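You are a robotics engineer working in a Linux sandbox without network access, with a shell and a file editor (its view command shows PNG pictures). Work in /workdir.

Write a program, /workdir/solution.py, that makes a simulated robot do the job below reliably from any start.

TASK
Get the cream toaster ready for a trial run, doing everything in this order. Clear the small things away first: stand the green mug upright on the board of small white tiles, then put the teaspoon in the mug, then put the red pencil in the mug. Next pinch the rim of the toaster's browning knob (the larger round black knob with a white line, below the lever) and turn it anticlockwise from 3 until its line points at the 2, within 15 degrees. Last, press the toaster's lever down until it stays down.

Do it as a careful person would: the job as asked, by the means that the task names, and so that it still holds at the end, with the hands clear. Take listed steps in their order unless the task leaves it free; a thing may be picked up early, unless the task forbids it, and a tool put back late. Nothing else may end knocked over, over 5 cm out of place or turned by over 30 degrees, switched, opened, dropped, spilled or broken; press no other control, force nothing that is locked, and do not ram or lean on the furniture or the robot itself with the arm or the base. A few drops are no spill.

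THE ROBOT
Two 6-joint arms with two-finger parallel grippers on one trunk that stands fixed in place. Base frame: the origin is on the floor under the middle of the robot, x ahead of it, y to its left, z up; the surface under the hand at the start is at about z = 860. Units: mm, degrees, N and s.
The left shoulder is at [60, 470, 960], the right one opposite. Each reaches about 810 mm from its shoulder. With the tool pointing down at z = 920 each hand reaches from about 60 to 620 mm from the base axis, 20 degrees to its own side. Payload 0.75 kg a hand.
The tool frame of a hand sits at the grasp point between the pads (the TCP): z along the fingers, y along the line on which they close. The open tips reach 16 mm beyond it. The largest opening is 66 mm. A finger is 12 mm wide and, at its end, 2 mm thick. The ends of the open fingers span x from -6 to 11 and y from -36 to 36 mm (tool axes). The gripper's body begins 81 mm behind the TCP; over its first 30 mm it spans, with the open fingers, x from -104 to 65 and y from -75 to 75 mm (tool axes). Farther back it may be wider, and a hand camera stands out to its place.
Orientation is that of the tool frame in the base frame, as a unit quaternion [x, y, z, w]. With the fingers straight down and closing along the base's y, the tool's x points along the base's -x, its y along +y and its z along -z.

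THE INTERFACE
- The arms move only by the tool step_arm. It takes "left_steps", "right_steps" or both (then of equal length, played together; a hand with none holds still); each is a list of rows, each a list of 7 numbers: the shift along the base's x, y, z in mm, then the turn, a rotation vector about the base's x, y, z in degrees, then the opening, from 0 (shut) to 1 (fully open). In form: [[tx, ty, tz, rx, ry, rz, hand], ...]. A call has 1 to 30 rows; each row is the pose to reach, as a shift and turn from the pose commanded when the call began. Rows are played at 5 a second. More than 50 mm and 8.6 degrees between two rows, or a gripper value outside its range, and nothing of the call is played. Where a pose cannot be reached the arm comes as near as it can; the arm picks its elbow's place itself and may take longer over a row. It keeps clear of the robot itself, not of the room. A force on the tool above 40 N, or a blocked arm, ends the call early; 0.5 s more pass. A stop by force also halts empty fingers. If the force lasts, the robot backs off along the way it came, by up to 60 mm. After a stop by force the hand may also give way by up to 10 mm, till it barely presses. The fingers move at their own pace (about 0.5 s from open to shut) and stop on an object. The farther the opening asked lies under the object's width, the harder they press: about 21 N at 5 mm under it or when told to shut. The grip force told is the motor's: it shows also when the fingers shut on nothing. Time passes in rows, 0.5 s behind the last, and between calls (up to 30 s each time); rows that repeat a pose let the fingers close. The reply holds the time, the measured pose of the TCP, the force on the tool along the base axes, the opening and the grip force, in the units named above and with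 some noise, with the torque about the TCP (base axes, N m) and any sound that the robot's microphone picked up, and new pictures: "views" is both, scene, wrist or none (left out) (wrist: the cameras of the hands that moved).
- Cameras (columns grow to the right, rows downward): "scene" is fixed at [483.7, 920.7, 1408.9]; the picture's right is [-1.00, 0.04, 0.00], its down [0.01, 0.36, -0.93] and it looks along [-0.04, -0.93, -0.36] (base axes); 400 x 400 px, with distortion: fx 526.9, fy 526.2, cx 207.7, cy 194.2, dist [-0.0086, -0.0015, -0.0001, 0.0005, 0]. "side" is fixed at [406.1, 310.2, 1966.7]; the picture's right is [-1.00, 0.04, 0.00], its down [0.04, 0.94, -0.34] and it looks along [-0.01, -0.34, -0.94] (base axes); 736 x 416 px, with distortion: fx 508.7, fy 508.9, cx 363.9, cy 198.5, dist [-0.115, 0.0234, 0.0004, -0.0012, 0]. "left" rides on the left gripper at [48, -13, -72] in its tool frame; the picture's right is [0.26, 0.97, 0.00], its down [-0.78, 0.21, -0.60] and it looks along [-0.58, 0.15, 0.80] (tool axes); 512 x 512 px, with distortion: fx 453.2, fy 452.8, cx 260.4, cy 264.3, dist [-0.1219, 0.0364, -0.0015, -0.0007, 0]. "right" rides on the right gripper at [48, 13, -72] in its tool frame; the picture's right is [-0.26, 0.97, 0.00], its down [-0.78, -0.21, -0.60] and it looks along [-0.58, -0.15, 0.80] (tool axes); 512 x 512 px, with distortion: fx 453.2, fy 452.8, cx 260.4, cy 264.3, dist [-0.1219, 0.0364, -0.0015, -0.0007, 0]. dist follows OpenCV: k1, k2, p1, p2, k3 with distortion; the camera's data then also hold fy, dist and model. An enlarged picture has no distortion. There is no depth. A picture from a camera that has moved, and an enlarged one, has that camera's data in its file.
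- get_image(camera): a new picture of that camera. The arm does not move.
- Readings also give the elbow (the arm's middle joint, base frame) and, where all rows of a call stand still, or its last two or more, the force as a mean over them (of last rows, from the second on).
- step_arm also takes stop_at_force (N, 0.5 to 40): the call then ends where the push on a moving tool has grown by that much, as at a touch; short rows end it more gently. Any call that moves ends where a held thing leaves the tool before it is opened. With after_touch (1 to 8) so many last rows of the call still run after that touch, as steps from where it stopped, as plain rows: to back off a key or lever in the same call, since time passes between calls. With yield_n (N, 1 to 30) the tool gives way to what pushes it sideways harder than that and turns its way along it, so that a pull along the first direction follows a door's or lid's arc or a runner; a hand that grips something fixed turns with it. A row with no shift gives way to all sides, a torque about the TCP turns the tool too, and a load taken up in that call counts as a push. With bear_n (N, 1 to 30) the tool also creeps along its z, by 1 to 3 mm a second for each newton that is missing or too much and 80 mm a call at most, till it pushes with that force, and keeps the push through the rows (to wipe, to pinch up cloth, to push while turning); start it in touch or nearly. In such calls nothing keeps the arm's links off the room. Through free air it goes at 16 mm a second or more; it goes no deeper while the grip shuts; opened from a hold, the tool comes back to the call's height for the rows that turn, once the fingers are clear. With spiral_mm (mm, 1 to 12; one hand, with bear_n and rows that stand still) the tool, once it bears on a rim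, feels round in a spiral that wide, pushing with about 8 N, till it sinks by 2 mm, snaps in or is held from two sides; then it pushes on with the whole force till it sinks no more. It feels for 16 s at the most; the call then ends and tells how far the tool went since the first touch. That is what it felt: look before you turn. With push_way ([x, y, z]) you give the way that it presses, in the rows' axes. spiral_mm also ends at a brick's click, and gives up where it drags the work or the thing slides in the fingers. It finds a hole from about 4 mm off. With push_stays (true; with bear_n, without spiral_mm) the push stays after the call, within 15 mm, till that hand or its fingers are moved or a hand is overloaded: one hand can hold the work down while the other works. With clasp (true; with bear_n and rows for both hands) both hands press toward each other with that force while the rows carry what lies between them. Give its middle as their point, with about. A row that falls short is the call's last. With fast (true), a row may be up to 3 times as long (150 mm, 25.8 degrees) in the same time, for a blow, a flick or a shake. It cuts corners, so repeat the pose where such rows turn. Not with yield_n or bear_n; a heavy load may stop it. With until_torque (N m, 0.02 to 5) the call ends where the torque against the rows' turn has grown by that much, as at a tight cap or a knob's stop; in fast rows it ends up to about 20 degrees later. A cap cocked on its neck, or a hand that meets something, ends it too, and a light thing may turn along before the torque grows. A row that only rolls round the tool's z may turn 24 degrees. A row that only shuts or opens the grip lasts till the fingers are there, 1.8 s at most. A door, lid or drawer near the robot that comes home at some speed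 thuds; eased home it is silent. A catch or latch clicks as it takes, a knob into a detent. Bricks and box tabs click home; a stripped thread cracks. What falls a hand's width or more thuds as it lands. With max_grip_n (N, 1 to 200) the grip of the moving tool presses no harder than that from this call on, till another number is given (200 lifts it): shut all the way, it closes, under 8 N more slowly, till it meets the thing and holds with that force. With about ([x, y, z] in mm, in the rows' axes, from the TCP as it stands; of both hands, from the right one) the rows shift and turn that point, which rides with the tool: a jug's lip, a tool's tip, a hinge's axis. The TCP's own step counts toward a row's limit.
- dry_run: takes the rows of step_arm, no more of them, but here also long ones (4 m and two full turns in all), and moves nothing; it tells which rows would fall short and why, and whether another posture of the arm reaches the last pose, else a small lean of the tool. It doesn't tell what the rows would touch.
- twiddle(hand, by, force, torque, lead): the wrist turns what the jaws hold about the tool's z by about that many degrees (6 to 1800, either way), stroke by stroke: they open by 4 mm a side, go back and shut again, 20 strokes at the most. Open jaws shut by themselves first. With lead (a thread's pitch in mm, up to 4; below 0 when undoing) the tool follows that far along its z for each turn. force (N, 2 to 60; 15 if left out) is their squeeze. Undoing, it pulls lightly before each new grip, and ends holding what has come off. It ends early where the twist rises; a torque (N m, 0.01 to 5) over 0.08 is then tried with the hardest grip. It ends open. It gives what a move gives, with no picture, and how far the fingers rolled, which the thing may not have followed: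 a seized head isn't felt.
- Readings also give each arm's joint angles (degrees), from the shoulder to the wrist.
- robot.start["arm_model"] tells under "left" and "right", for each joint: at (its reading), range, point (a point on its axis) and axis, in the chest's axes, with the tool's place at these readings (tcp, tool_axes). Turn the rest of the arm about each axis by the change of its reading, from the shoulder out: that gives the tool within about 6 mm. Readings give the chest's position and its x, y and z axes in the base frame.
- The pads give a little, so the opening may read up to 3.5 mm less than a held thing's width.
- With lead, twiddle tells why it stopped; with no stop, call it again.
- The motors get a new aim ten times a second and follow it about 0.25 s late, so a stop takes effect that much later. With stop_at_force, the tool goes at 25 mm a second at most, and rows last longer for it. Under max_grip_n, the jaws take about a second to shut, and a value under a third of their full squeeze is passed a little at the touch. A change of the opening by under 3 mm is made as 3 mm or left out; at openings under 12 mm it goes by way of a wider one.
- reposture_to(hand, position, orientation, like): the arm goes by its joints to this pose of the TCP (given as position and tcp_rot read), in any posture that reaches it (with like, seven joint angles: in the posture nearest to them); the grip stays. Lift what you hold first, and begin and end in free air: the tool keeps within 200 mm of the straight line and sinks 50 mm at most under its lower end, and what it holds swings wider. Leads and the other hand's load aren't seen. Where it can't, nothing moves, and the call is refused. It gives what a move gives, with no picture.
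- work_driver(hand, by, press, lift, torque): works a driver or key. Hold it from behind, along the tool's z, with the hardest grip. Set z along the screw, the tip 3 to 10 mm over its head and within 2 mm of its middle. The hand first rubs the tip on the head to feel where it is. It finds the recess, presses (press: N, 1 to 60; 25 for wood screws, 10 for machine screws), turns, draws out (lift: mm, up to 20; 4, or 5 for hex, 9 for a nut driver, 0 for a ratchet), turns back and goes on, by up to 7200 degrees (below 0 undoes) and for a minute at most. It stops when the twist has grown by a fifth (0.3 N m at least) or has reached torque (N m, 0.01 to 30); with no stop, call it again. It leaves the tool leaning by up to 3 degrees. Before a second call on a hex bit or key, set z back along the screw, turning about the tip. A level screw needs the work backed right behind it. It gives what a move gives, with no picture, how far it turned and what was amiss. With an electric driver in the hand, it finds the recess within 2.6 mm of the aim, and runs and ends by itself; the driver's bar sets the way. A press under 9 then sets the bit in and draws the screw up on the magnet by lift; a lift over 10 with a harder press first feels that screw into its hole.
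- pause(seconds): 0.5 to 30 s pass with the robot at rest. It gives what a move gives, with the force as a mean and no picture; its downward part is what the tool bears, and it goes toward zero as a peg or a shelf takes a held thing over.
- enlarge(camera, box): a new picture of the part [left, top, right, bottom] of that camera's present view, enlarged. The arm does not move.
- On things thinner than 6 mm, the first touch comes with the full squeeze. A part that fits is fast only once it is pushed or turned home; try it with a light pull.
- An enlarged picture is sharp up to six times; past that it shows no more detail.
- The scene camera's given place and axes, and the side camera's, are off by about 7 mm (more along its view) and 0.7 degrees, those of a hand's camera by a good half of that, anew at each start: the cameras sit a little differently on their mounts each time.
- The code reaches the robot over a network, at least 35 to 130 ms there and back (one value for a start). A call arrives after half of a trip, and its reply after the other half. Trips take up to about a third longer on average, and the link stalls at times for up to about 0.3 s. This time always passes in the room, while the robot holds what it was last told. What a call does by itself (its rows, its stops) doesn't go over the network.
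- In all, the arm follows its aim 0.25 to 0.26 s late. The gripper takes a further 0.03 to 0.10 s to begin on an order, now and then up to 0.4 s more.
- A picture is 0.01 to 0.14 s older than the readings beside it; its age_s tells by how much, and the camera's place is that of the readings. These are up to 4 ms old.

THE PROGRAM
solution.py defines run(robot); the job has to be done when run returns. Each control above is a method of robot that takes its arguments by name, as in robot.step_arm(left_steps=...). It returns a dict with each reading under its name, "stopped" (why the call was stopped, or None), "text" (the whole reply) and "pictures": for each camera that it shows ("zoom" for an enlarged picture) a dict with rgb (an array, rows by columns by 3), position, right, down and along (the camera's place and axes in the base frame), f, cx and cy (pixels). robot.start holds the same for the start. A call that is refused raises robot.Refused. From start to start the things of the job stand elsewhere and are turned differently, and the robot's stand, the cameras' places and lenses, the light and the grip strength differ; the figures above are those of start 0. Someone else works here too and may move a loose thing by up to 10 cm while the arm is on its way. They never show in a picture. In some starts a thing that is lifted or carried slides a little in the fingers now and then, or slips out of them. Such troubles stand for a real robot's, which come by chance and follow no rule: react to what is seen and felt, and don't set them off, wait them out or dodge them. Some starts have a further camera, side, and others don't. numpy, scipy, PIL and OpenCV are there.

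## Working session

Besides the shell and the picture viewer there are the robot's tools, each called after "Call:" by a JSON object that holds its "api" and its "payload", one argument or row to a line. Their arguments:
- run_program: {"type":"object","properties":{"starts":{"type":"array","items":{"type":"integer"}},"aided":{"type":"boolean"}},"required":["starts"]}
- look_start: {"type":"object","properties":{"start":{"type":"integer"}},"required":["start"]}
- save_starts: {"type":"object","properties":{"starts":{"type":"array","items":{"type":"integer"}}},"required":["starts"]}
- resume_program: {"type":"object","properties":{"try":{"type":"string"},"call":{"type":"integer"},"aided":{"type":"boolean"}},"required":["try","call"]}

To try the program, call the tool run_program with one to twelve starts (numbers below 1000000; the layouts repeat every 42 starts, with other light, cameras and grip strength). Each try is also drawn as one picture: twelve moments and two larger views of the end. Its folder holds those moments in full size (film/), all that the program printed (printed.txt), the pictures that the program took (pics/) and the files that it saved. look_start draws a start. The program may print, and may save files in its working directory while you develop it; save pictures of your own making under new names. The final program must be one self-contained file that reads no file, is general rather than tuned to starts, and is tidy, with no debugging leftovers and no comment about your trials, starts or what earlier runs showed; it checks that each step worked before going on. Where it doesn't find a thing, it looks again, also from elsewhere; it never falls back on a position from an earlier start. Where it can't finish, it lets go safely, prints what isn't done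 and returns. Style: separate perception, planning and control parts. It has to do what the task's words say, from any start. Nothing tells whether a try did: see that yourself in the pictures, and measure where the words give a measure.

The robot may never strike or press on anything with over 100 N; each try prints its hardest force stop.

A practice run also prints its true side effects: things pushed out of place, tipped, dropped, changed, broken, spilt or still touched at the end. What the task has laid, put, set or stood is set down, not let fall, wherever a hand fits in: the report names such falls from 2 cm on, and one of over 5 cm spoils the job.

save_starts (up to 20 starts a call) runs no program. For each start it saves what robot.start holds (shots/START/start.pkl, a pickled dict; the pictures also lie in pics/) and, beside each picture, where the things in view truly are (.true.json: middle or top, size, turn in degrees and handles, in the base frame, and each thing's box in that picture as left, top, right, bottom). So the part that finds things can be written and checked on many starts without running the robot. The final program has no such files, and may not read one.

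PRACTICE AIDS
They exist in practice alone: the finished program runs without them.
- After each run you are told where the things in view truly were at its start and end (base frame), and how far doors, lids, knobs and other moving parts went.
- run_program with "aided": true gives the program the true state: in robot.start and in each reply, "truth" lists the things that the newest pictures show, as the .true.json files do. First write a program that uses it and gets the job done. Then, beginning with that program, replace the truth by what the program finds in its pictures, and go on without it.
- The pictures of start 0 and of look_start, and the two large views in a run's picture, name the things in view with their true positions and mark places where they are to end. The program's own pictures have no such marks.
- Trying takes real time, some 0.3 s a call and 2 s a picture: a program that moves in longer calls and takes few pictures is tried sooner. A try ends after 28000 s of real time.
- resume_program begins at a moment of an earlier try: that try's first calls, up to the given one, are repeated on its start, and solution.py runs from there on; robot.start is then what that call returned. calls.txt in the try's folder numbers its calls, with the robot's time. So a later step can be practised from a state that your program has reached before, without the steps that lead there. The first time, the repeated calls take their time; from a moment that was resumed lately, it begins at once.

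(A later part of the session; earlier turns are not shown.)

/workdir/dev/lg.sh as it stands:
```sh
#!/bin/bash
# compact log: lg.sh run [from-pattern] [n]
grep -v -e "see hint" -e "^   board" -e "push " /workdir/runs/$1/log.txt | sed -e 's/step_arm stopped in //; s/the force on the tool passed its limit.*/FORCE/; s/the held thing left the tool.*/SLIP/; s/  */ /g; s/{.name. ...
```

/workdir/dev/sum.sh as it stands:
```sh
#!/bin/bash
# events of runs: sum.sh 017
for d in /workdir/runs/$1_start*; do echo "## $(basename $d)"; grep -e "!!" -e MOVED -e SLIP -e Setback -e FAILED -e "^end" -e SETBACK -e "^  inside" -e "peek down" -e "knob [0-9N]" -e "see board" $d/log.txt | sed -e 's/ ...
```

```bash
cd /workdir; dev/sum.sh 026 | sed 's/MOVED spoon[^;]*tilt [0-9]*;//g' | cut -c1-420; dev/lg.sh 026_start73 "standing" 34 | cut -c1-150
```

```text
## 026_start66
  Setback: the spoon is no longer where it was.; inside spoon 0.86 True; inside pencil 0.33 True; inside pencil 1 True; knob 102; knob 48;end 209 464.7;
## 026_start67
 inside spoon 0.89 True; inside pencil 0.78 True; knob 102; knob 52;end 161 374.1;
## 026_start70
 inside spoon 0.86 True; !! call 126 row 6 (left hand): SLIP; SLIP pencil [359.4, -4, 945.9] [('mug', [401, 247, 930], 0), ('teaspoon', [380, 222, 951], 121), ('pencil', [362, -56, 864], 36)];Setback: the left arm reports: stopped in row 6 (left hand): SLIP; !! call 143 row 6 (left hand): SLIP; SLIP pencil [359.7, 1, 942.8] [('mug', [401, 247, 930], 0), ('teaspoon', [380, 222, 951], 121), ('pencil', [361, -52, 864], 
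## 026_start71
 !! call 81 row 10 (left hand): SLIP; SLIP spoon [437.7, 130.6, 1009.6] [('mug', [365, 362, 930], 0), ('teaspoon', [518, 119, 867], 0), ('pencil', [429, -86, 864], 0)];Setback: the left arm reports: stopped in row 10 (left hand): SLIP; inside spoon 0.34 False; inside spoon 0.34 False; inside spoon 0.44 False; inside spoon 0.98 True; inside pencil 1 True; knob 100; knob 50;end 251 524.6;
## 026_start72
 inside spoon 0.4 True; inside spoon 1 True; inside pencil 0.86 True; knob 102; knob 48;end 186 417.1;
## 026_start73
 !! call 78 row 11 (right hand): SLIP; SLIP spoon [385.8, 0.6, 969.2] [('mug', [414, 159, 930], 0), ('teaspoon', [374, 2, 867], 18), ('pencil', [370, -306, 864], 0)];Setback: the right arm reports: stopped in row 11 (right hand): SLIP; inside spoon 0.12 False; inside spoon 0.26 False; inside spoon 0.26 False; MOVED mug [414, 159, 930] [421, 211, 930] calls 118 119 tilt 0;Setback: the mug is no longer where it was.; i
## 026_start75
 inside spoon 0.79 True; inside pencil 1 True; knob 100; knob 52;end 159 353.1;
## 026_start76
 MOVED mug [661, 116, 907] [654, 113, 910] calls 39 40 tilt 3; inside spoon 1 True; inside pencil 0.3 True; inside pencil 0.9 True; knob 102; knob 52;end 192 391.1;
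## 026_start78
 inside spoon 0.99 True; inside pencil 1 True; knob 104; knob 52;end 201 452.6;
## 026_start79
 inside spoon 0.63 True; inside pencil 1 True; knob 104; knob 50;end 214 456;
== standing the mug on the tile board 34 97.5
 see mug v13r 0.99 d294 el59 [ 1.3 -3. 0. -46.1]
 plan carry the mug left 49 tilt 48 lean 0 [ 37. 41. 60. 33. 39. -46.]
 see rim mug v14l 0.44 d196 el53 [ 6.5 1.1 0. -46.1]
 width 6.9
 f(-16.0,5.4,-11.6) f(-12.0,3.8,-7.7) f(-8.0,1.8,-5.9) f(-4.0,-0.0,-6.0) f(0.0,1.3,-4.6)
 eased -4.7 [-7.8, 3.0, 4.1]
 see mug v15l 0.80 d309 el66 [ 7.9 1.5 0. -3.8]
== putting the teaspoon in the mug 59 145.1
 see spoon v16l 0.90 d250 el80 [ 6.3 -0.1 0. 0.9]
 plan put the spoon in the mug right 50 tilt 0 lean 0 [ 51. 45. 55. 0. 80. -142.]
 f(3.0,4.1,3.2) f(7.0,0.7,3.9) f(11.0,0.1,4.0)
 eased 3.7 [-17.1, -22.5, -0.5]
 width 8.1
 !! call 78 row 11 (right hand): SLIP
 SLIP spoon [385.8, 0.6, 969.2] [('mug', [414.0, 159.0, 930.0], 0), ('teaspoon', [374.0, 2.0, 867.0], 18), ('pencil', [370.0, -306.0, 864.0], 0)]
Setback: the right arm reports: stopped in row 11 (right hand): SLIP
 see mug v18l 0.79 d306 el67 [5.9 1.9 0. 1.7]
 inside spoon 0.12 False
 inside spoon 0.26 False
 inside spoon 0.26 False
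 see spoon v21l 0.86 d249 el79 [ 6.8 -0.4 0. -2.5]
 plan shift the spoon right 50 tilt 20 lean 0 [ 64. 45. 57. -20. 75. 83.]
 plan shift the spoon right 50 tilt 20 lean 0 [ 64. 45. 57. -20. 75. 83.]
 f(3.0,0.1,1.2) f(7.0,1.3,2.5)
 eased 2.4 [-11.5, -22.1, -0.7]
 width 4.1
 f(3.0,0.6,1.2) f(7.0,0.2,1.4)
 eased 1.7 [12.7, 10.9, 8.7]
 see spoon v24r 0.91 d251 el77 [ 3.8 -2.4 0. -1.2]
 plan put the spoon in the mug left 23 tilt 20 lean 0 [57. 38. 70. -5. 52. 14.]
 MOVED mug [414.0, 159.0, 930.0] [421.0, 211.0, 930.0] calls 118 119 tilt 0 hands [374.5, -1.4, 934.1] [252.9, -594.9, 1188.5]
 f(3.0,3.7,-2.1) f(7.0,1.4,-0.7)
 eased -1.2 [-1.0, -0.1, 1.8]
```

View /workdir/runs/026_start73/film.png

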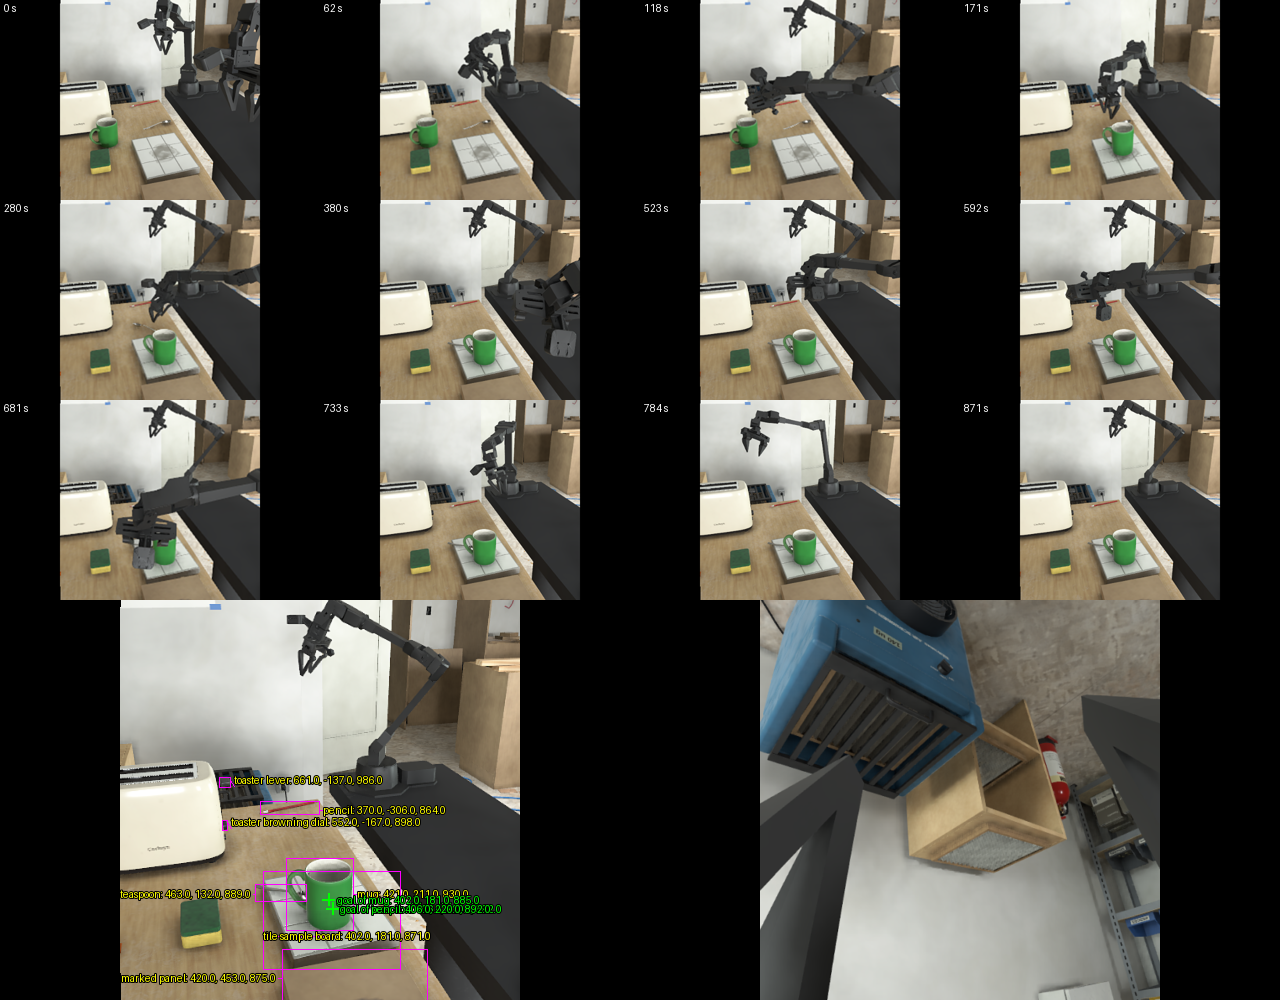

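```bash
cd /workdir; wc -l src/*; cat final.sh build.sh; cat src/p5_task.py
```

```text
  168 src/p1_base.py
  387 src/p2_vision.py
  233 src/p3_plan.py
  179 src/p3b_grasps.py
  206 src/p4_control.py
  487 src/p5_task.py
 1660 total
#!/bin/bash
# the program without development lines -> solution.py
cd /workdir; cat src/p1_base.py src/p2_vision.py src/p3_plan.py src/p3b_grasps.py src/p4_control.py src/p5_task.py | grep -v -E "^\s*(report\(|peek\(|print\(')" > solution.py; python -c "import solution"; rm -rf __pycache__; wc -l solution.py
#!/bin/bash
# usage: build.sh [extra file]  -> solution.py
cd /workdir; BASE="src/p1_base.py src/p2_vision.py src/p3_plan.py src/p3b_grasps.py src/p4_control.py src/p5_task.py"
cat $BASE ${@} > solution.py; cat $BASE > dev/lib.py


# ======================================================================================================
# Looking and travelling
# ======================================================================================================

# How a thing is spotted from afar and measured from near: finder and least score for each, by how much its yaw may
# differ from the one expected, the points that have to show, and the near view's distance, elevation and azimuths.
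Sight = namedtuple("Sight", "spot hint measure sure slew points wish")
ALL_ROUND = (0, 360)
TOASTER_POINTS = np.array([(-5, -15, 24), (-5, -15, 52), (-5, 15, 24), (0, 68, 37), (0, 30, 80), (0, 30, 120), (-16, 30, 162)])
find_spoon, find_pencil = (partial(find_stick, STICKS[name]) for name in ("spoon", "pencil"))
SIGHTS = {
    "board": Sight(find_board, 0.5, find_board, 0.5, 180, grid((-110, 0, 110), (-80, 0, 80), [0]), (320, 68, ALL_ROUND)),
    "mug": Sight(find_mug, 0.42, find_mug, 0.48, 180, rings([46], (45, MUG_HEIGHT), 8), (240, 62, ALL_ROUND)),
    "spoon": Sight(find_spoon, 0.3, find_spoon, 0.56, 180, grid(np.linspace(-78, 78, 9), (-8, 8), [0]), (250, 80, ALL_ROUND)),
    "pencil": Sight(find_pencil, 0.1, find_pencil, 0.55, 180, grid(np.linspace(-92, 92, 9), (-4, 4), [0]), (270, 80, ALL_ROUND)),
    "toaster": Sight(find_toaster_top, 0.55, find_toaster, 0.5, 9, TOASTER_POINTS, (240, 25, (-25, 25))),
}


class Workplace:
    """Both arms, what is known of the things on the bench, and the looking and travelling between them."""

    def __init__(self, robot):
        self.robot = robot
        self.arms = [Arm(robot, side) for side in ("left", "right")]
        self.active = None
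        self.poses = {}
        self.guesses = {}
        self.filled = 0.0       # how far things stick out of the mug
        self.scene_tints = []
        picture = robot.start["pictures"]["scene"]
        self.first_view = View(picture, camera_pose(picture), self.scene_tints)

    def room(self, arm):
        return room_around(arm.chain, self.poses, self.filled)

    def ground(self, x, y):
        """Height of the surface that a thing would lie on."""
        if "board" not in self.poses:
            return level(BENCH)(x, y)
        local = carry(inverse(self.poses["board"]), np.c_[x, y, 0 * x])
        return BENCH + BOARD_HEIGHT * (np.abs(local[:, :2]) < BOARD_HALF).all(1)

    def doubt(self, name, guess=None):
        """Stop trusting a thing's pose, and keep it or a better guess as the first place to look."""
        last = self.poses.pop(name, None)
        self.guesses[name] = last if guess is None else guess

    # -------------------------------------------------------------------------------------- travelling

    def travel(self, arm, joints, room=None):
        """Take an arm to a posture by a free route, with the other arm out of the way."""
        if self.active is not arm:
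            self.clear_hands()
        self.active = arm
        route = plan_route(arm.chain, room or self.room(arm), arm.joints, joints, arm.opening, arm.load)
        arm.follow(route[1:], 150.0 if len(arm.load) else 200.0)

    def park(self, arm):
        arm.follow(plan_route(arm.chain, self.room(arm), arm.joints, PARKED, arm.opening)[1:], 230.0)
        self.active = None

    def clear_hands(self):
        if self.active is not None:
            self.park(self.active)

    # -------------------------------------------------------------------------------------- looking

    def look(self, arms, points, wish):
        """A view of some points by the arm that gets one best."""
        options = []
        for arm in arms:
            joints, shortfall = viewpoints(arm.chain, self.room(arm), points, wish)
            cost = shortfall + 0.5 * effort(arm.joints, joints)
            options += [(cost.min(), arm, joints[cost.argmin()])] if len(cost) else []
        if not options:
            raise Setback("there is no place to look from")
        _, arm, joints = min(options, key=lambda option: option[0])
        self.travel(arm, joints)
        if arm.opening < FULL_OPENING:
            arm.grip(FULL_OPENING)
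        return arm.view()

    def scene_view(self):
        return View(self.robot.get_image(camera="scene")["pictures"]["scene"], self.first_view.pose, self.scene_tints)

    def confirm_mug(self):
        """Make sure that the scene camera does not show the mug elsewhere than it is thought to be."""
        view, place = self.scene_view(), origin(self.poses["mug"])
        elsewhere, best = find_mug(view, area_around(place, 130), self.ground)
        report('confirm mug',view,elsewhere,best)
        if best > SIGHTS["mug"].hint and norm(origin(elsewhere) - place) > 22:
            if find_mug(view, area_around(place, 4), self.ground)[1] < 0.8 * best:
                self.poses["mug"] = elsewhere
                raise Setback("the mug is no longer where it was")

    def overviews(self):
        """Views that cover the work area: the scene camera's, and a sweep of the hands' cameras in between."""
        yield self.first_view
        yield self.scene_view()
        for spot in grid((400, 620), (-120, -330, 100, 330), [BENCH]):
            with suppress(Setback):
                yield self.look(self.arms, spot + grid((-90, 90), (-90, 90), [0]), (380, 70, ALL_ROUND))
                yield self.scene_view()

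    def hints(self, name):
        """Rough poses of a thing: the last one known, clear sightings as they come, and then the best faint ones."""
        last = self.poses.get(name, self.guesses.get(name))
        if last is not None:
            yield last
            self.doubt(name, last)
        faint = []
        for view in self.overviews():
            pose, score = SIGHTS[name].spot(view, WORK_AREA, self.ground)
            report('hint '+name,view,pose,score)
            if score > SIGHTS[name].hint:
                yield pose
            elif pose is not None:
                faint.append((score, pose))
        for _ in range(4):
            if faint:
                _, best = max(faint, key=lambda sighting: sighting[0])
                faint = [(score, pose) for score, pose in faint if norm(origin(pose) - origin(best)) > 30]
                yield best

    def locate(self, name, arms=None):
        """Measure a thing's pose from near, with all of it in view; returns the view."""
        sight = SIGHTS[name]
        distance, elevation, azimuths = sight.wish
        for guess in self.hints(name):
            for share_in_view in (0.99, 0.9, 0.75):
                try:
                    view = self.look(arms or self.arms, carry(guess, sight.points), (distance, elevation, azimuths + yaw_of(guess)))
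                except Setback:
                    break
                pose, score = sight.measure(view, area_around(origin(guess), 140), self.ground)
                report(name,view,pose,score)
                if score < 0.6 * sight.sure:
                    break
                plausible = score > sight.sure and abs(wrapped(yaw_of(pose) - yaw_of(guess))) <= sight.slew
                if plausible and view.shows(carry(pose, sight.points)).mean() > share_in_view:
                    self.poses[name] = pose
                    return view
                guess = pose
        raise Setback(f"the {name} was not found")

    def known(self, name):
        """A thing's pose, looked for only if it is in doubt."""
        if name not in self.poses:
            self.locate(name)
        return self.poses[name]

    def sight_board(self, arm, board, tried):
        """A sighting of the board from the posture that adds most to those tried; None if it does not show well."""
        sight = SIGHTS["board"]
        joints, shortfall = viewpoints(arm.chain, self.room(arm), carry(board, sight.points), sight.wish)
        if len(tried) >= 18 or not len(joints):
            raise Setback("the tile board does not show well enough to calibrate the arms")
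        some = np.argsort(shortfall)[:400]
        joints, shortfall = joints[some], shortfall[some]
        worth = most_telling(arm.chain, joints, tried, board) - shortfall / 50 - effort(arm.joints, joints) / 60
        self.travel(arm, joints[worth.argmax()])
        tried.append(arm.joints)
        view = arm.view()
        seen, score = find_board(view, area_around(origin(board), 130))
        if score > 0.3:
            seen = measure_board(view, seen @ turn("z", 180.0 * (abs(wrapped(yaw_of(seen) - yaw_of(board))) > 90)))
        return (arm.chain, arm.readings, inverse(view.pose) @ seen) if score > 0.3 and seen is not None else None

    def calibrate(self):
        """Show the tile board to each hand's camera from several postures, and correct arms and cameras by it."""
        board, sightings = next(self.hints("board"), None), []
        if board is None:
            raise Setback("the tile board was not found")
        for arm in self.arms:
            tried, misfits = [], []
            while sum(s[0] is arm.chain and misfit < 4 for s, misfit in zip(sightings, misfits)) < 5:
                sighting = self.sight_board(arm, board, tried)
                if sighting is not None:
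                    sightings.append(sighting)
                    board, misfits = calibrate([each.chain for each in self.arms], sightings, board)
                    if (misfits > 12).sum() >= 3:
                        self.first_view = self.scene_view()
                        raise Setback("the tile board was moved during the calibration")
        print('  misfits',misfits)
        self.poses["board"] = board
        seen, score = find_board(self.first_view, area_around(origin(board), 100))
        if score > SIGHTS["board"].hint:
            self.first_view.pose = swivelled(self.first_view.pose, origin(seen), origin(board))


# ======================================================================================================
# The job
# ======================================================================================================

ATTEMPTS = 5
Held = namedtuple("Held", "name hold source")       # a thing in the hand, and the tool pose that took it


class Job(Workplace):
    """The steps of the job, each with its check."""

    def __init__(self, robot):
        super().__init__(robot)
        self.held = None
        self.brought = set()        # the sticks that have set out for the mug

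    def least_cost(self, planner):
        return min(planner(arm.chain, self.room(arm)).cost for arm in self.arms)

    def best_plan(self, planner, what, arms=None):
        """The arm for which a planner finds the cheapest plan, and that plan."""
        plans = [(arm, planner(arm.chain, self.room(arm))) for arm in arms or self.arms]
        arm, plan = min(plans, key=lambda pair: pair[1].cost)
        if not np.isfinite(plan.cost):
            raise Setback(f"no hand can reach to {what}")
        print('  plan',what,arm.side,round(plan.cost),'tilt %.0f lean %.0f'%(np.degrees(np.arccos(-plan.hold[2,2])),np.degrees(np.arccos(min(1,plan.stations[0][2,2])))),arm.chain.solve(plan.stations[0]@plan.hold).round())
        return arm, plan

    def poise(self, arm, pose, opening):
        """Bring the hand exactly to a pose in free air."""
        self.travel(arm, arm.chain.solve(pose))
        arm.grip(opening)
        arm.settle(pose, 1.5)

    def pinch(self, arm, name, least, most):
        width = arm.grip(0.0)
        print('  width',width)
        if not least < width < most:
            raise Setback(f"the fingers did not get hold of the {name}")

    def let_go(self, arm, opening):
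        arm.grip(opening)
        arm.load, self.held = (), None

    def mug_offset(self, view):
        """How far a close view shows the mug from where it is thought to be."""
        mug = self.poses["mug"]
        if view.shows(carry(mug, rings([MUG_RADIUS], [MUG_HEIGHT]))).mean() < 0.25:
            self.confirm_mug()
            return identity()
        seen, share = find_rim(view, mug, 12)
        report('rim mug',view,seen,share)
        if share < 0.33:
            self.doubt("mug")
            raise Setback("the mug is no longer where it was")
        return shift(*(origin(seen) - origin(mug)))

    # -------------------------------------------------------------------------------------- mug

    def move_mug(self):
        def planner(chain, room):
            return plan_mug_move(chain, room.without("mug", "contents"), self.poses["mug"], goal)

        goal = origin(self.known("board"))
        self.locate("mug")
        arm, plan = self.best_plan(planner, "carry the mug")
        pick, lifted, *carrying, place = plan.stations @ plan.hold
        self.poise(arm, hovering(pick), RIM_OPENING)
        offset = self.mug_offset(arm.view())
        arm.glide(raised(offset @ pick, 28), offset @ pick, speed=50.0)
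        arm.settle(offset @ pick, 1.5)
        self.pinch(arm, "mug", 0.3, 18)
        arm.load = [(*carry(inverse(plan.hold), [(0, 0, MUG_HEIGHT / 2)])[0], 62)]
        self.held = Held("mug", plan.hold, offset @ pick)
        peek(self,arm,'gripped')
        arm.glide(offset @ lifted, *carrying, speed=110.0)
        peek(self,arm,'carried')
        arm.feel_to(place, early=20.0)
        peek(self,arm,'down')
        self.let_go(arm, RIM_OPENING)
        self.poses["mug"] = plan.stations[-1]
        arm.glide(raised(place, 28), hovering(place))

    def mug_within_board(self):
        local = origin(inverse(self.known("board")) @ self.known("mug"))
        return (np.abs(local[:2]) < np.array(BOARD_HALF) - MUG_RADIUS).all()

    def mug_on_board(self):
        tiles = grid(np.linspace(-105, 105, 15), np.linspace(-75, 75, 11), [0])
        if bare(self.locate("mug"), carry(self.known("board"), tiles)).mean() > 0.06:
            self.locate("board")
            self.locate("mug")
        return self.mug_within_board()

    # -------------------------------------------------------------------------------------- spoon and pencil

    def take_stick(self, arm, name, plan):
        pick = plan.stations[0] @ plan.hold
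        self.poise(arm, hovering(pick), STICK_OPENING)
        if not stick_lies_at(STICKS[name], arm.view(), plan.stations[0]):
            raise Setback(f"the {name} is no longer where it was")
        arm.glide(raised(pick, 24))
        arm.feel_to(pick)
        self.pinch(arm, name, 1.5, 13)
        arm.load, self.held = stick_balls(STICKS[name], plan.hold), Held(name, plan.hold, pick)
        arm.glide(raised(pick, 70))
        peek(self,arm,'lifted')

    def rake_stick(self, name, planner):
        arm, plan = self.best_plan(planner, f"draw the {name} out")
        start, *_, end = plan.stations @ plan.hold
        self.poise(arm, hovering(start), 0.0)
        arm.glide(raised(start, 28), start, end, hovering(end), speed=45.0, free=False)
        self.poses[name] = plan.stations[-1]

    def relay_stick(self, name):
        """Bring a stick to where a hand can take it in a hold that is fit for the mug."""
        stick, pose, mug = STICKS[name], self.poses[name], self.poses["mug"]
        places = free_places(self.room(self.arms[0]), stick, self.poses)
        onward = np.min([direct_costs(arm.chain, self.room(arm), stick, places, mug)[0] for arm in self.arms], (0, 2, 3))

        def planner(chain, room):
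            return plan_stick_relay(chain, room, stick, pose, places, onward)

        raking = partial(plan_stick_rake, stick=stick, pose=pose)
        if self.least_cost(raking) + RAKE_COST < self.least_cost(planner):
            return self.rake_stick(name, raking)
        arm, plan = self.best_plan(planner, f"shift the {name}")
        footprint = grid(np.linspace(-stick.half, stick.half, 9), (-18, 0, 18), [0])
        view = self.look([arm], carry(plan.stations[-1], footprint), (340, 75, ALL_ROUND))
        points = carry(places, footprint)
        freed = Block(pose, (stick.half + 15, 25), BENCH + 1).distance(points) < 0
        onward[~(bare(view, points) | freed).all(1)] += 100
        arm, plan = self.best_plan(planner, f"shift the {name}")

        self.take_stick(arm, name, plan)
        place = plan.stations[-1] @ plan.hold
        self.travel(arm, arm.chain.solve(raised(place, 70)))
        arm.feel_to(place)
        self.let_go(arm, STICK_OPENING)
        self.poses[name] = plan.stations[-1]
        arm.glide(raised(place, 28), hovering(place))

    def move_stick(self, name):
        def planner(chain, room):
            return plan_stick_move(chain, room, STICKS[name], self.poses[name], self.poses["mug"])

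        if not self.mug_within_board():
            self.move_mug()
            self.locate("mug")
        self.locate(name)
        for _ in range(2):
            if self.least_cost(planner) > RELAY_COST:
                self.relay_stick(name)
                self.locate(name)
        arm, plan = self.best_plan(planner, f"put the {name} in the mug")
        self.take_stick(arm, name, plan)
        self.brought.add(name)
        above, halfway, inside = plan.stations[1:] @ plan.hold
        self.travel(arm, arm.chain.solve(above))
        arm.settle(above, 2.5)
        self.confirm_mug()
        peek(self,arm,'above',above)
        arm.glide(halfway, inside, speed=60.0, free=False)
        peek(self,arm,'inside',inside)
        self.let_go(arm, 26.0)
        self.filled = 1.8 * STICKS[name].half - MUG_HEIGHT
        arm.glide(raised(backed(inside, 50), 25))

    def stick_in_mug(self, name):
        """Whether a stick shows inside the mug; one that leans towards the camera needs a view from another side."""
        if name not in self.brought:
            return False
        sight, view = SIGHTS["mug"], self.locate("mug")
        for views_left in (2, 1, 0):
            mug, _ = find_rim(view, self.poses["mug"], 5)
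            clearness = stick_inside(view, mug, STICKS[name].cue_inside)
            print('  inside',name,round(clearness,2),in_mug(name))
            if clearness > 0.52 or not views_left:
                return clearness > 0.52
            x, y, _ = origin(mug) - view.eye
            view = self.look(self.arms, carry(mug, sight.points), (250, 70, np.degrees(np.arctan2(y, x)) + (70, 290)))

    # -------------------------------------------------------------------------------------- toaster

    def knob_error(self, arms=None):
        """How far the knob has still to be turned clockwise."""
        for _ in range(3):
            angle = knob_angle(self.locate("toaster", arms), self.poses["toaster"])
            print('  knob',angle)
            if angle is not None:
                return wrapped(KNOB_GOAL - angle)
        raise Setback("the knob's line does not show")

    def turn_knob(self):
        def planner(chain, room):
            return plan_knob_turn(chain, room.without("knobs", "lever", floor=BENCH), self.poses["toaster"], by)

        by = -50.0
        self.known("toaster")
        arm, _ = self.best_plan(planner, "turn the knob")
        by = self.knob_error([arm])
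        _, plan = self.best_plan(planner, "turn the knob", [arm])
        turning = plan.stations @ plan.hold
        start = turning[0]
        self.poise(arm, raised(backed(start, 40), 45), KNOB_OPENING)
        arm.glide(backed(start, 35), backed(start, 10))
        arm.settle(backed(start, 10))
        turning = arm.feel_to(start, self.poses["toaster"][:3, 0], early=0.0, beyond=-1.5) @ turning
        self.pinch(arm, "knob", 17, 26)
        arm.glide(*turning[1:], speed=50.0, free=False)
        arm.grip(KNOB_OPENING)
        arm.glide(backed(turning[-1], 35), raised(backed(turning[-1], 40), 45))

    def knob_at_two(self):
        return abs(self.knob_error()) < 8

    def press_lever(self):
        def planner(chain, room):
            return plan_lever_press(chain, room.without("lever"), self.poses["toaster"])

        self.known("toaster")
        arm, _ = self.best_plan(planner, "press the lever")
        if arm is not self.active:
            self.locate("toaster", [arm])
        _, plan = self.best_plan(planner, "press the lever", [arm])
        above, touch = plan.stations[:2] @ plan.hold
        self.poise(arm, backed(above, 30), 0.0)
        arm.glide(above, raised(touch, 5))
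        arm.settle(raised(touch, 5))
        arm.push_down(touch, LEVER_TRAVEL)
        arm.glide(raised(touch, 30 - LEVER_TRAVEL), backed(above, 30), free=False)

    def lever_down(self):
        drop = lever_drop(self.locate("toaster"), self.poses["toaster"])
        print('  lever',drop)
        return drop is not None and drop > 0.8 * LEVER_TRAVEL

    # -------------------------------------------------------------------------------------- the whole

    def recover(self):
        """Free the hand that was at work; what it still holds goes back to where it came from."""
        arm = self.active
        if arm is None:
            return
        if self.held is not None:
            name, hold, source = self.held
            if arm.width > 1.0:
                room = self.room(arm).without("mug", "handle", "contents") if name == "mug" else None
                with suppress(Setback):
                    self.travel(arm, arm.chain.solve(raised(source, 60)), room)
                    arm.feel_to(source)
            x, y, _ = origin(arm.pose @ inverse(hold))
            self.doubt(name, placed(x, y, self.ground(x, y)[0], yaw_of(arm.pose @ inverse(hold))))
        with suppress(Setback):
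            self.let_go(arm, max(arm.opening, RIM_OPENING))
            arm.glide(raised(backed(arm.pose, 20), 45), free=False)

    def achieve(self, attempt, check):
        """Try a step until its check passes."""
        for _ in range(ATTEMPTS):
            try:
                attempt()
            except Setback as trouble:
                print(f"Setback: {trouble}.")
                self.recover()
            with suppress(Setback):
                if check():
                    return True
        return False

    def prepare(self):
        for arm in self.arms:
            self.park(arm)
        self.calibrate()

    def steps(self):
        return [("getting the bearings", self.prepare, lambda: "board" in self.poses),
                ("finding the toaster", lambda: self.locate("toaster"), lambda: "toaster" in self.poses),
                ("standing the mug on the tile board", self.move_mug, self.mug_on_board),
                ("putting the teaspoon in the mug", lambda: self.move_stick("spoon"), lambda: self.stick_in_mug("spoon")),
                ("putting the pencil in the mug", lambda: self.move_stick("pencil"), lambda: self.stick_in_mug("pencil")),
                ("turning the knob to 2", self.turn_knob, self.knob_at_two),
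                ("pressing the lever down", self.press_lever, self.lever_down)]


def run(robot):
    job = Job(robot)
    steps = job.steps()
    while steps and job.achieve(*steps[0][1:]):
        steps.pop(0)
    with suppress(Setback):
        job.clear_hands()
    print("Not done: " + "; ".join(step[0] for step in steps) + "." if steps else "The toaster is ready.")
```

```bash
cd /workdir; dev/lg.sh 026_start73 "MOVED mug" 60
```

```text
 MOVED mug [414.0, 159.0, 930.0] [421.0, 211.0, 930.0] calls 118 119 tilt 0 hands [374.5, -1.4, 934.1] [252.9, -594.9, 1188.5]
 f(3.0,3.7,-2.1) f(7.0,1.4,-0.7)
 eased -1.2 [-1.0, -0.1, 1.8]
 width 7.1
 see confirm mug v26s 0.74 d895 el36 [ 8.3 -4.7 0. -3. ]
Setback: the mug is no longer where it was.
 ~~ call 134 ['heard: thud']
 see mug v27l 0.65 d294 el68 [ 7.8 0.9 0. -2.1]
 inside spoon 0.22 False
 inside spoon 0.2 False
 inside spoon 0.34 False
 see spoon v30l 0.31 d296 el67 [-34.7 173.7 0. 52.5]
 see spoon v31l 0.19 d269 el64 [-175. -221.5 0. -37.1]
 see spoon v33l 0.27 d305 el48 [-8.7 21.5 22. 10.1]
 see spoon v36l 0.32 d310 el52 [-19.3 25.5 22. 41.9]
 see spoon v39r 0.12 d241 el86 [-177.1 -104.7 0. 66.8]
 see spoon v42r 0.19 d263 el75 [-186.7 -123.5 0. 129.9]
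 see spoon v45l 0.23 d260 el62 [-207.4 -182.9 0. -151.9]
 see spoon v48l 0.15 d257 el68 [-102.2 -108.5 0. 166.1]
 see spoon v51r 0.22 d271 el72 [-200.2 -161.3 0. -33.6]
 see spoon v54r 0.17 d239 el87 [-173. -98.5 0. 68.1]
 see spoon v56l 0.22 d295 el50 [-74.9 56.4 22. -17.1]
 see spoon v58l 0.24 d277 el54 [-31. 33.1 22. 14.9]
 see spoon v59r 0.21 d290 el53 [ 374.5 -365.8 0. -104. ]
 see spoon v60r 0.29 d262 el74 [-190. -193.7 0. -46.1]
 see spoon v61l 0.14 d247 el78 [ -1.1 203.6 0. -19.4]
 see spoon v62r 0.25 d305 el53 [ 315.7 -433. 0. -159.8]
Setback: the spoon was not found.
 see mug v63l 0.75 d290 el68 [ 7.2 0.7 0. -1.2]
 inside spoon 0.17 False
 inside spoon 0.18 False
 inside spoon 0.32 False
 see spoon v66l 0.31 d296 el67 [-32.4 173.2 0. 51.9]
 see spoon v67l 0.17 d252 el77 [-127.2 -99.4 0. 149.3]
 see spoon v69l 0.32 d310 el47 [ 1.5 17.1 22. 10.4]
 see spoon v72l 0.14 d276 el71 [ -97.7 -93.1 0. -177.7]
 see spoon v75r 0.14 d241 el73 [-216.4 -148.8 0. -83.9]
 see spoon v78r 0.16 d265 el70 [ -90.3 -74.9 0. -150.3]
 see spoon v81l 0.28 d249 el73 [-200.3 -120.6 0. 131.2]
 see spoon v84l 0.29 d243 el74 [-185. -128.1 0. 130.5]
 see spoon v87r 0.16 d257 el66 [-149. -22. 0. -37.1]
 see spoon v90r 0.16 d238 el86 [-173.6 -102.9 0. 63.7]
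 see spoon v92l 0.23 d226 el59 [ 2.9 51.9 22. -135.3]
 see spoon v94l 0.19 d274 el63 [-218.9 -150.4 0. -2. ]
 see spoon v95r 0.29 d294 el51 [ 417.8 -439.2 0. -30.6]
 see spoon v96l 0.08 d288 el57 [-222.6 99.7 0. 38.5]
 see spoon v97l 0.23 d322 el71 [-179.5 -17.2 0. 130.7]
 see spoon v98l 0.10 d278 el53 [ -98.9 86.7 22. -150. ]
Setback: the spoon was not found.
 see mug v99l 0.74 d307 el71 [ 6.5 1.8 0. -3.3]
 inside spoon 0.22 False
 inside spoon 0.34 False
 inside spoon 0.38 False
 see spoon v102l 0.27 d323 el55 [-153.2 135.7 0. 136.9]
 see spoon v103l 0.24 d271 el62 [-177.5 -48.9 0. 133.2]
 see spoon v105l 0.09 d246 el75 [-217.6 -124.9 0. 85.5]
 see spoon v108l 0.20 d269 el63 [-243.5 -165. 0. 20.3]
 see spoon v110r 0.19 d256 el73 [-269.2 -246.1 0. -68.4]
 see spoon v112r 0.16 d253 el76 [-141. -69. 0. -36.6]
 see spoon v115r 0.17 d288 el53 [-25.5 -1.6 22. -43.8]
```

```bash
cd /workdir; sed -n 108,142p runs/026_start73/calls.txt | cut -c1-260; grep -n -B22 -A6 "Setback: the mug is no" runs/026_start73/log.txt | cut -c1-220
```

```text
108 254.8 s step_arm
109 255.7 s step_arm
110 256.6 s step_arm
111 257.6 s step_arm
112 258.9 s step_arm
113 260.9 s step_arm
114 264.3 s step_arm
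115 265.6 s step_arm
116 265.7 s get_image
117 273.0 s step_arm
118 274.2 s step_arm
119 280.4 s step_arm
120 281.8 s step_arm
121 282.8 s step_arm
122 283.8 s step_arm
123 284.7 s step_arm
124 284.7 s get_image
125 286.3 s step_arm
126 287.9 s step_arm
127 288.8 s step_arm
128 289.8 s step_arm
129 290.7 s step_arm
130 292.0 s step_arm
131 294.2 s step_arm
132 300.9 s step_arm
133 300.9 s get_image
134 302.6 s step_arm
135 304.6 s step_arm
136 306.6 s step_arm
137 307.9 s step_arm
138 307.9 s get_image
139 311.2 s step_arm
140 311.3 s get_image
141 316.0 s step_arm
142 316.0 s get_image
33-   see mug v18l 0.79 d306 el67 [5.9 1.9 0.  1.7]
34-  inside spoon 0.12 False
35-  inside spoon 0.26 False
36-  inside spoon 0.26 False
37-   see spoon v21l 0.86 d249 el79 [ 6.8 -0.4  0.  -2.5]
38-  plan shift the spoon right 50 tilt 20 lean 0 [ 64.  45.  57. -20.  75.  83.]
39-  plan shift the spoon right 50 tilt 20 lean 0 [ 64.  45.  57. -20.  75.  83.]
40-    feel 3.0 0.1 1.2
41-    feel 7.0 1.3 2.5
42-    eased 2.4 [-11.5, -22.1, -0.7]
43-  width 4.1
44-    feel 3.0 0.6 1.2
45-    feel 7.0 0.2 1.4
46-    eased 1.7 [12.7, 10.9, 8.7]
47-   see spoon v24r 0.91 d251 el77 [ 3.8 -2.4  0.  -1.2]
48-  plan put the spoon in the mug left 23 tilt 20 lean 0 [57. 38. 70. -5. 52. 14.]
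49-   MOVED mug [414.0, 159.0, 930.0] [421.0, 211.0, 930.0] calls 118 119 tilt 0 hands [374.5, -1.4, 934.1] [252.9, -594.9, 1188.5]
50-    feel 3.0 3.7 -2.1
51-    feel 7.0 1.4 -0.7
52-    eased -1.2 [-1.0, -0.1, 1.8]
53-  width 7.1
54-   see confirm mug v26s 0.74 d895 el36 [ 8.3 -4.7  0.  -3. ]
55:Setback: the mug is no longer where it was.
56-   ~~ call 134 ['heard: thud']
57-   see mug v27l 0.65 d294 el68 [ 7.8  0.9  0.  -2.1]
58-  inside spoon 0.22 False
59-  inside spoon 0.2 False
60-  inside spoon 0.34 False
61-   see spoon v30l 0.31 d296 el67 [-34.7 173.7   0.   52.5]
```

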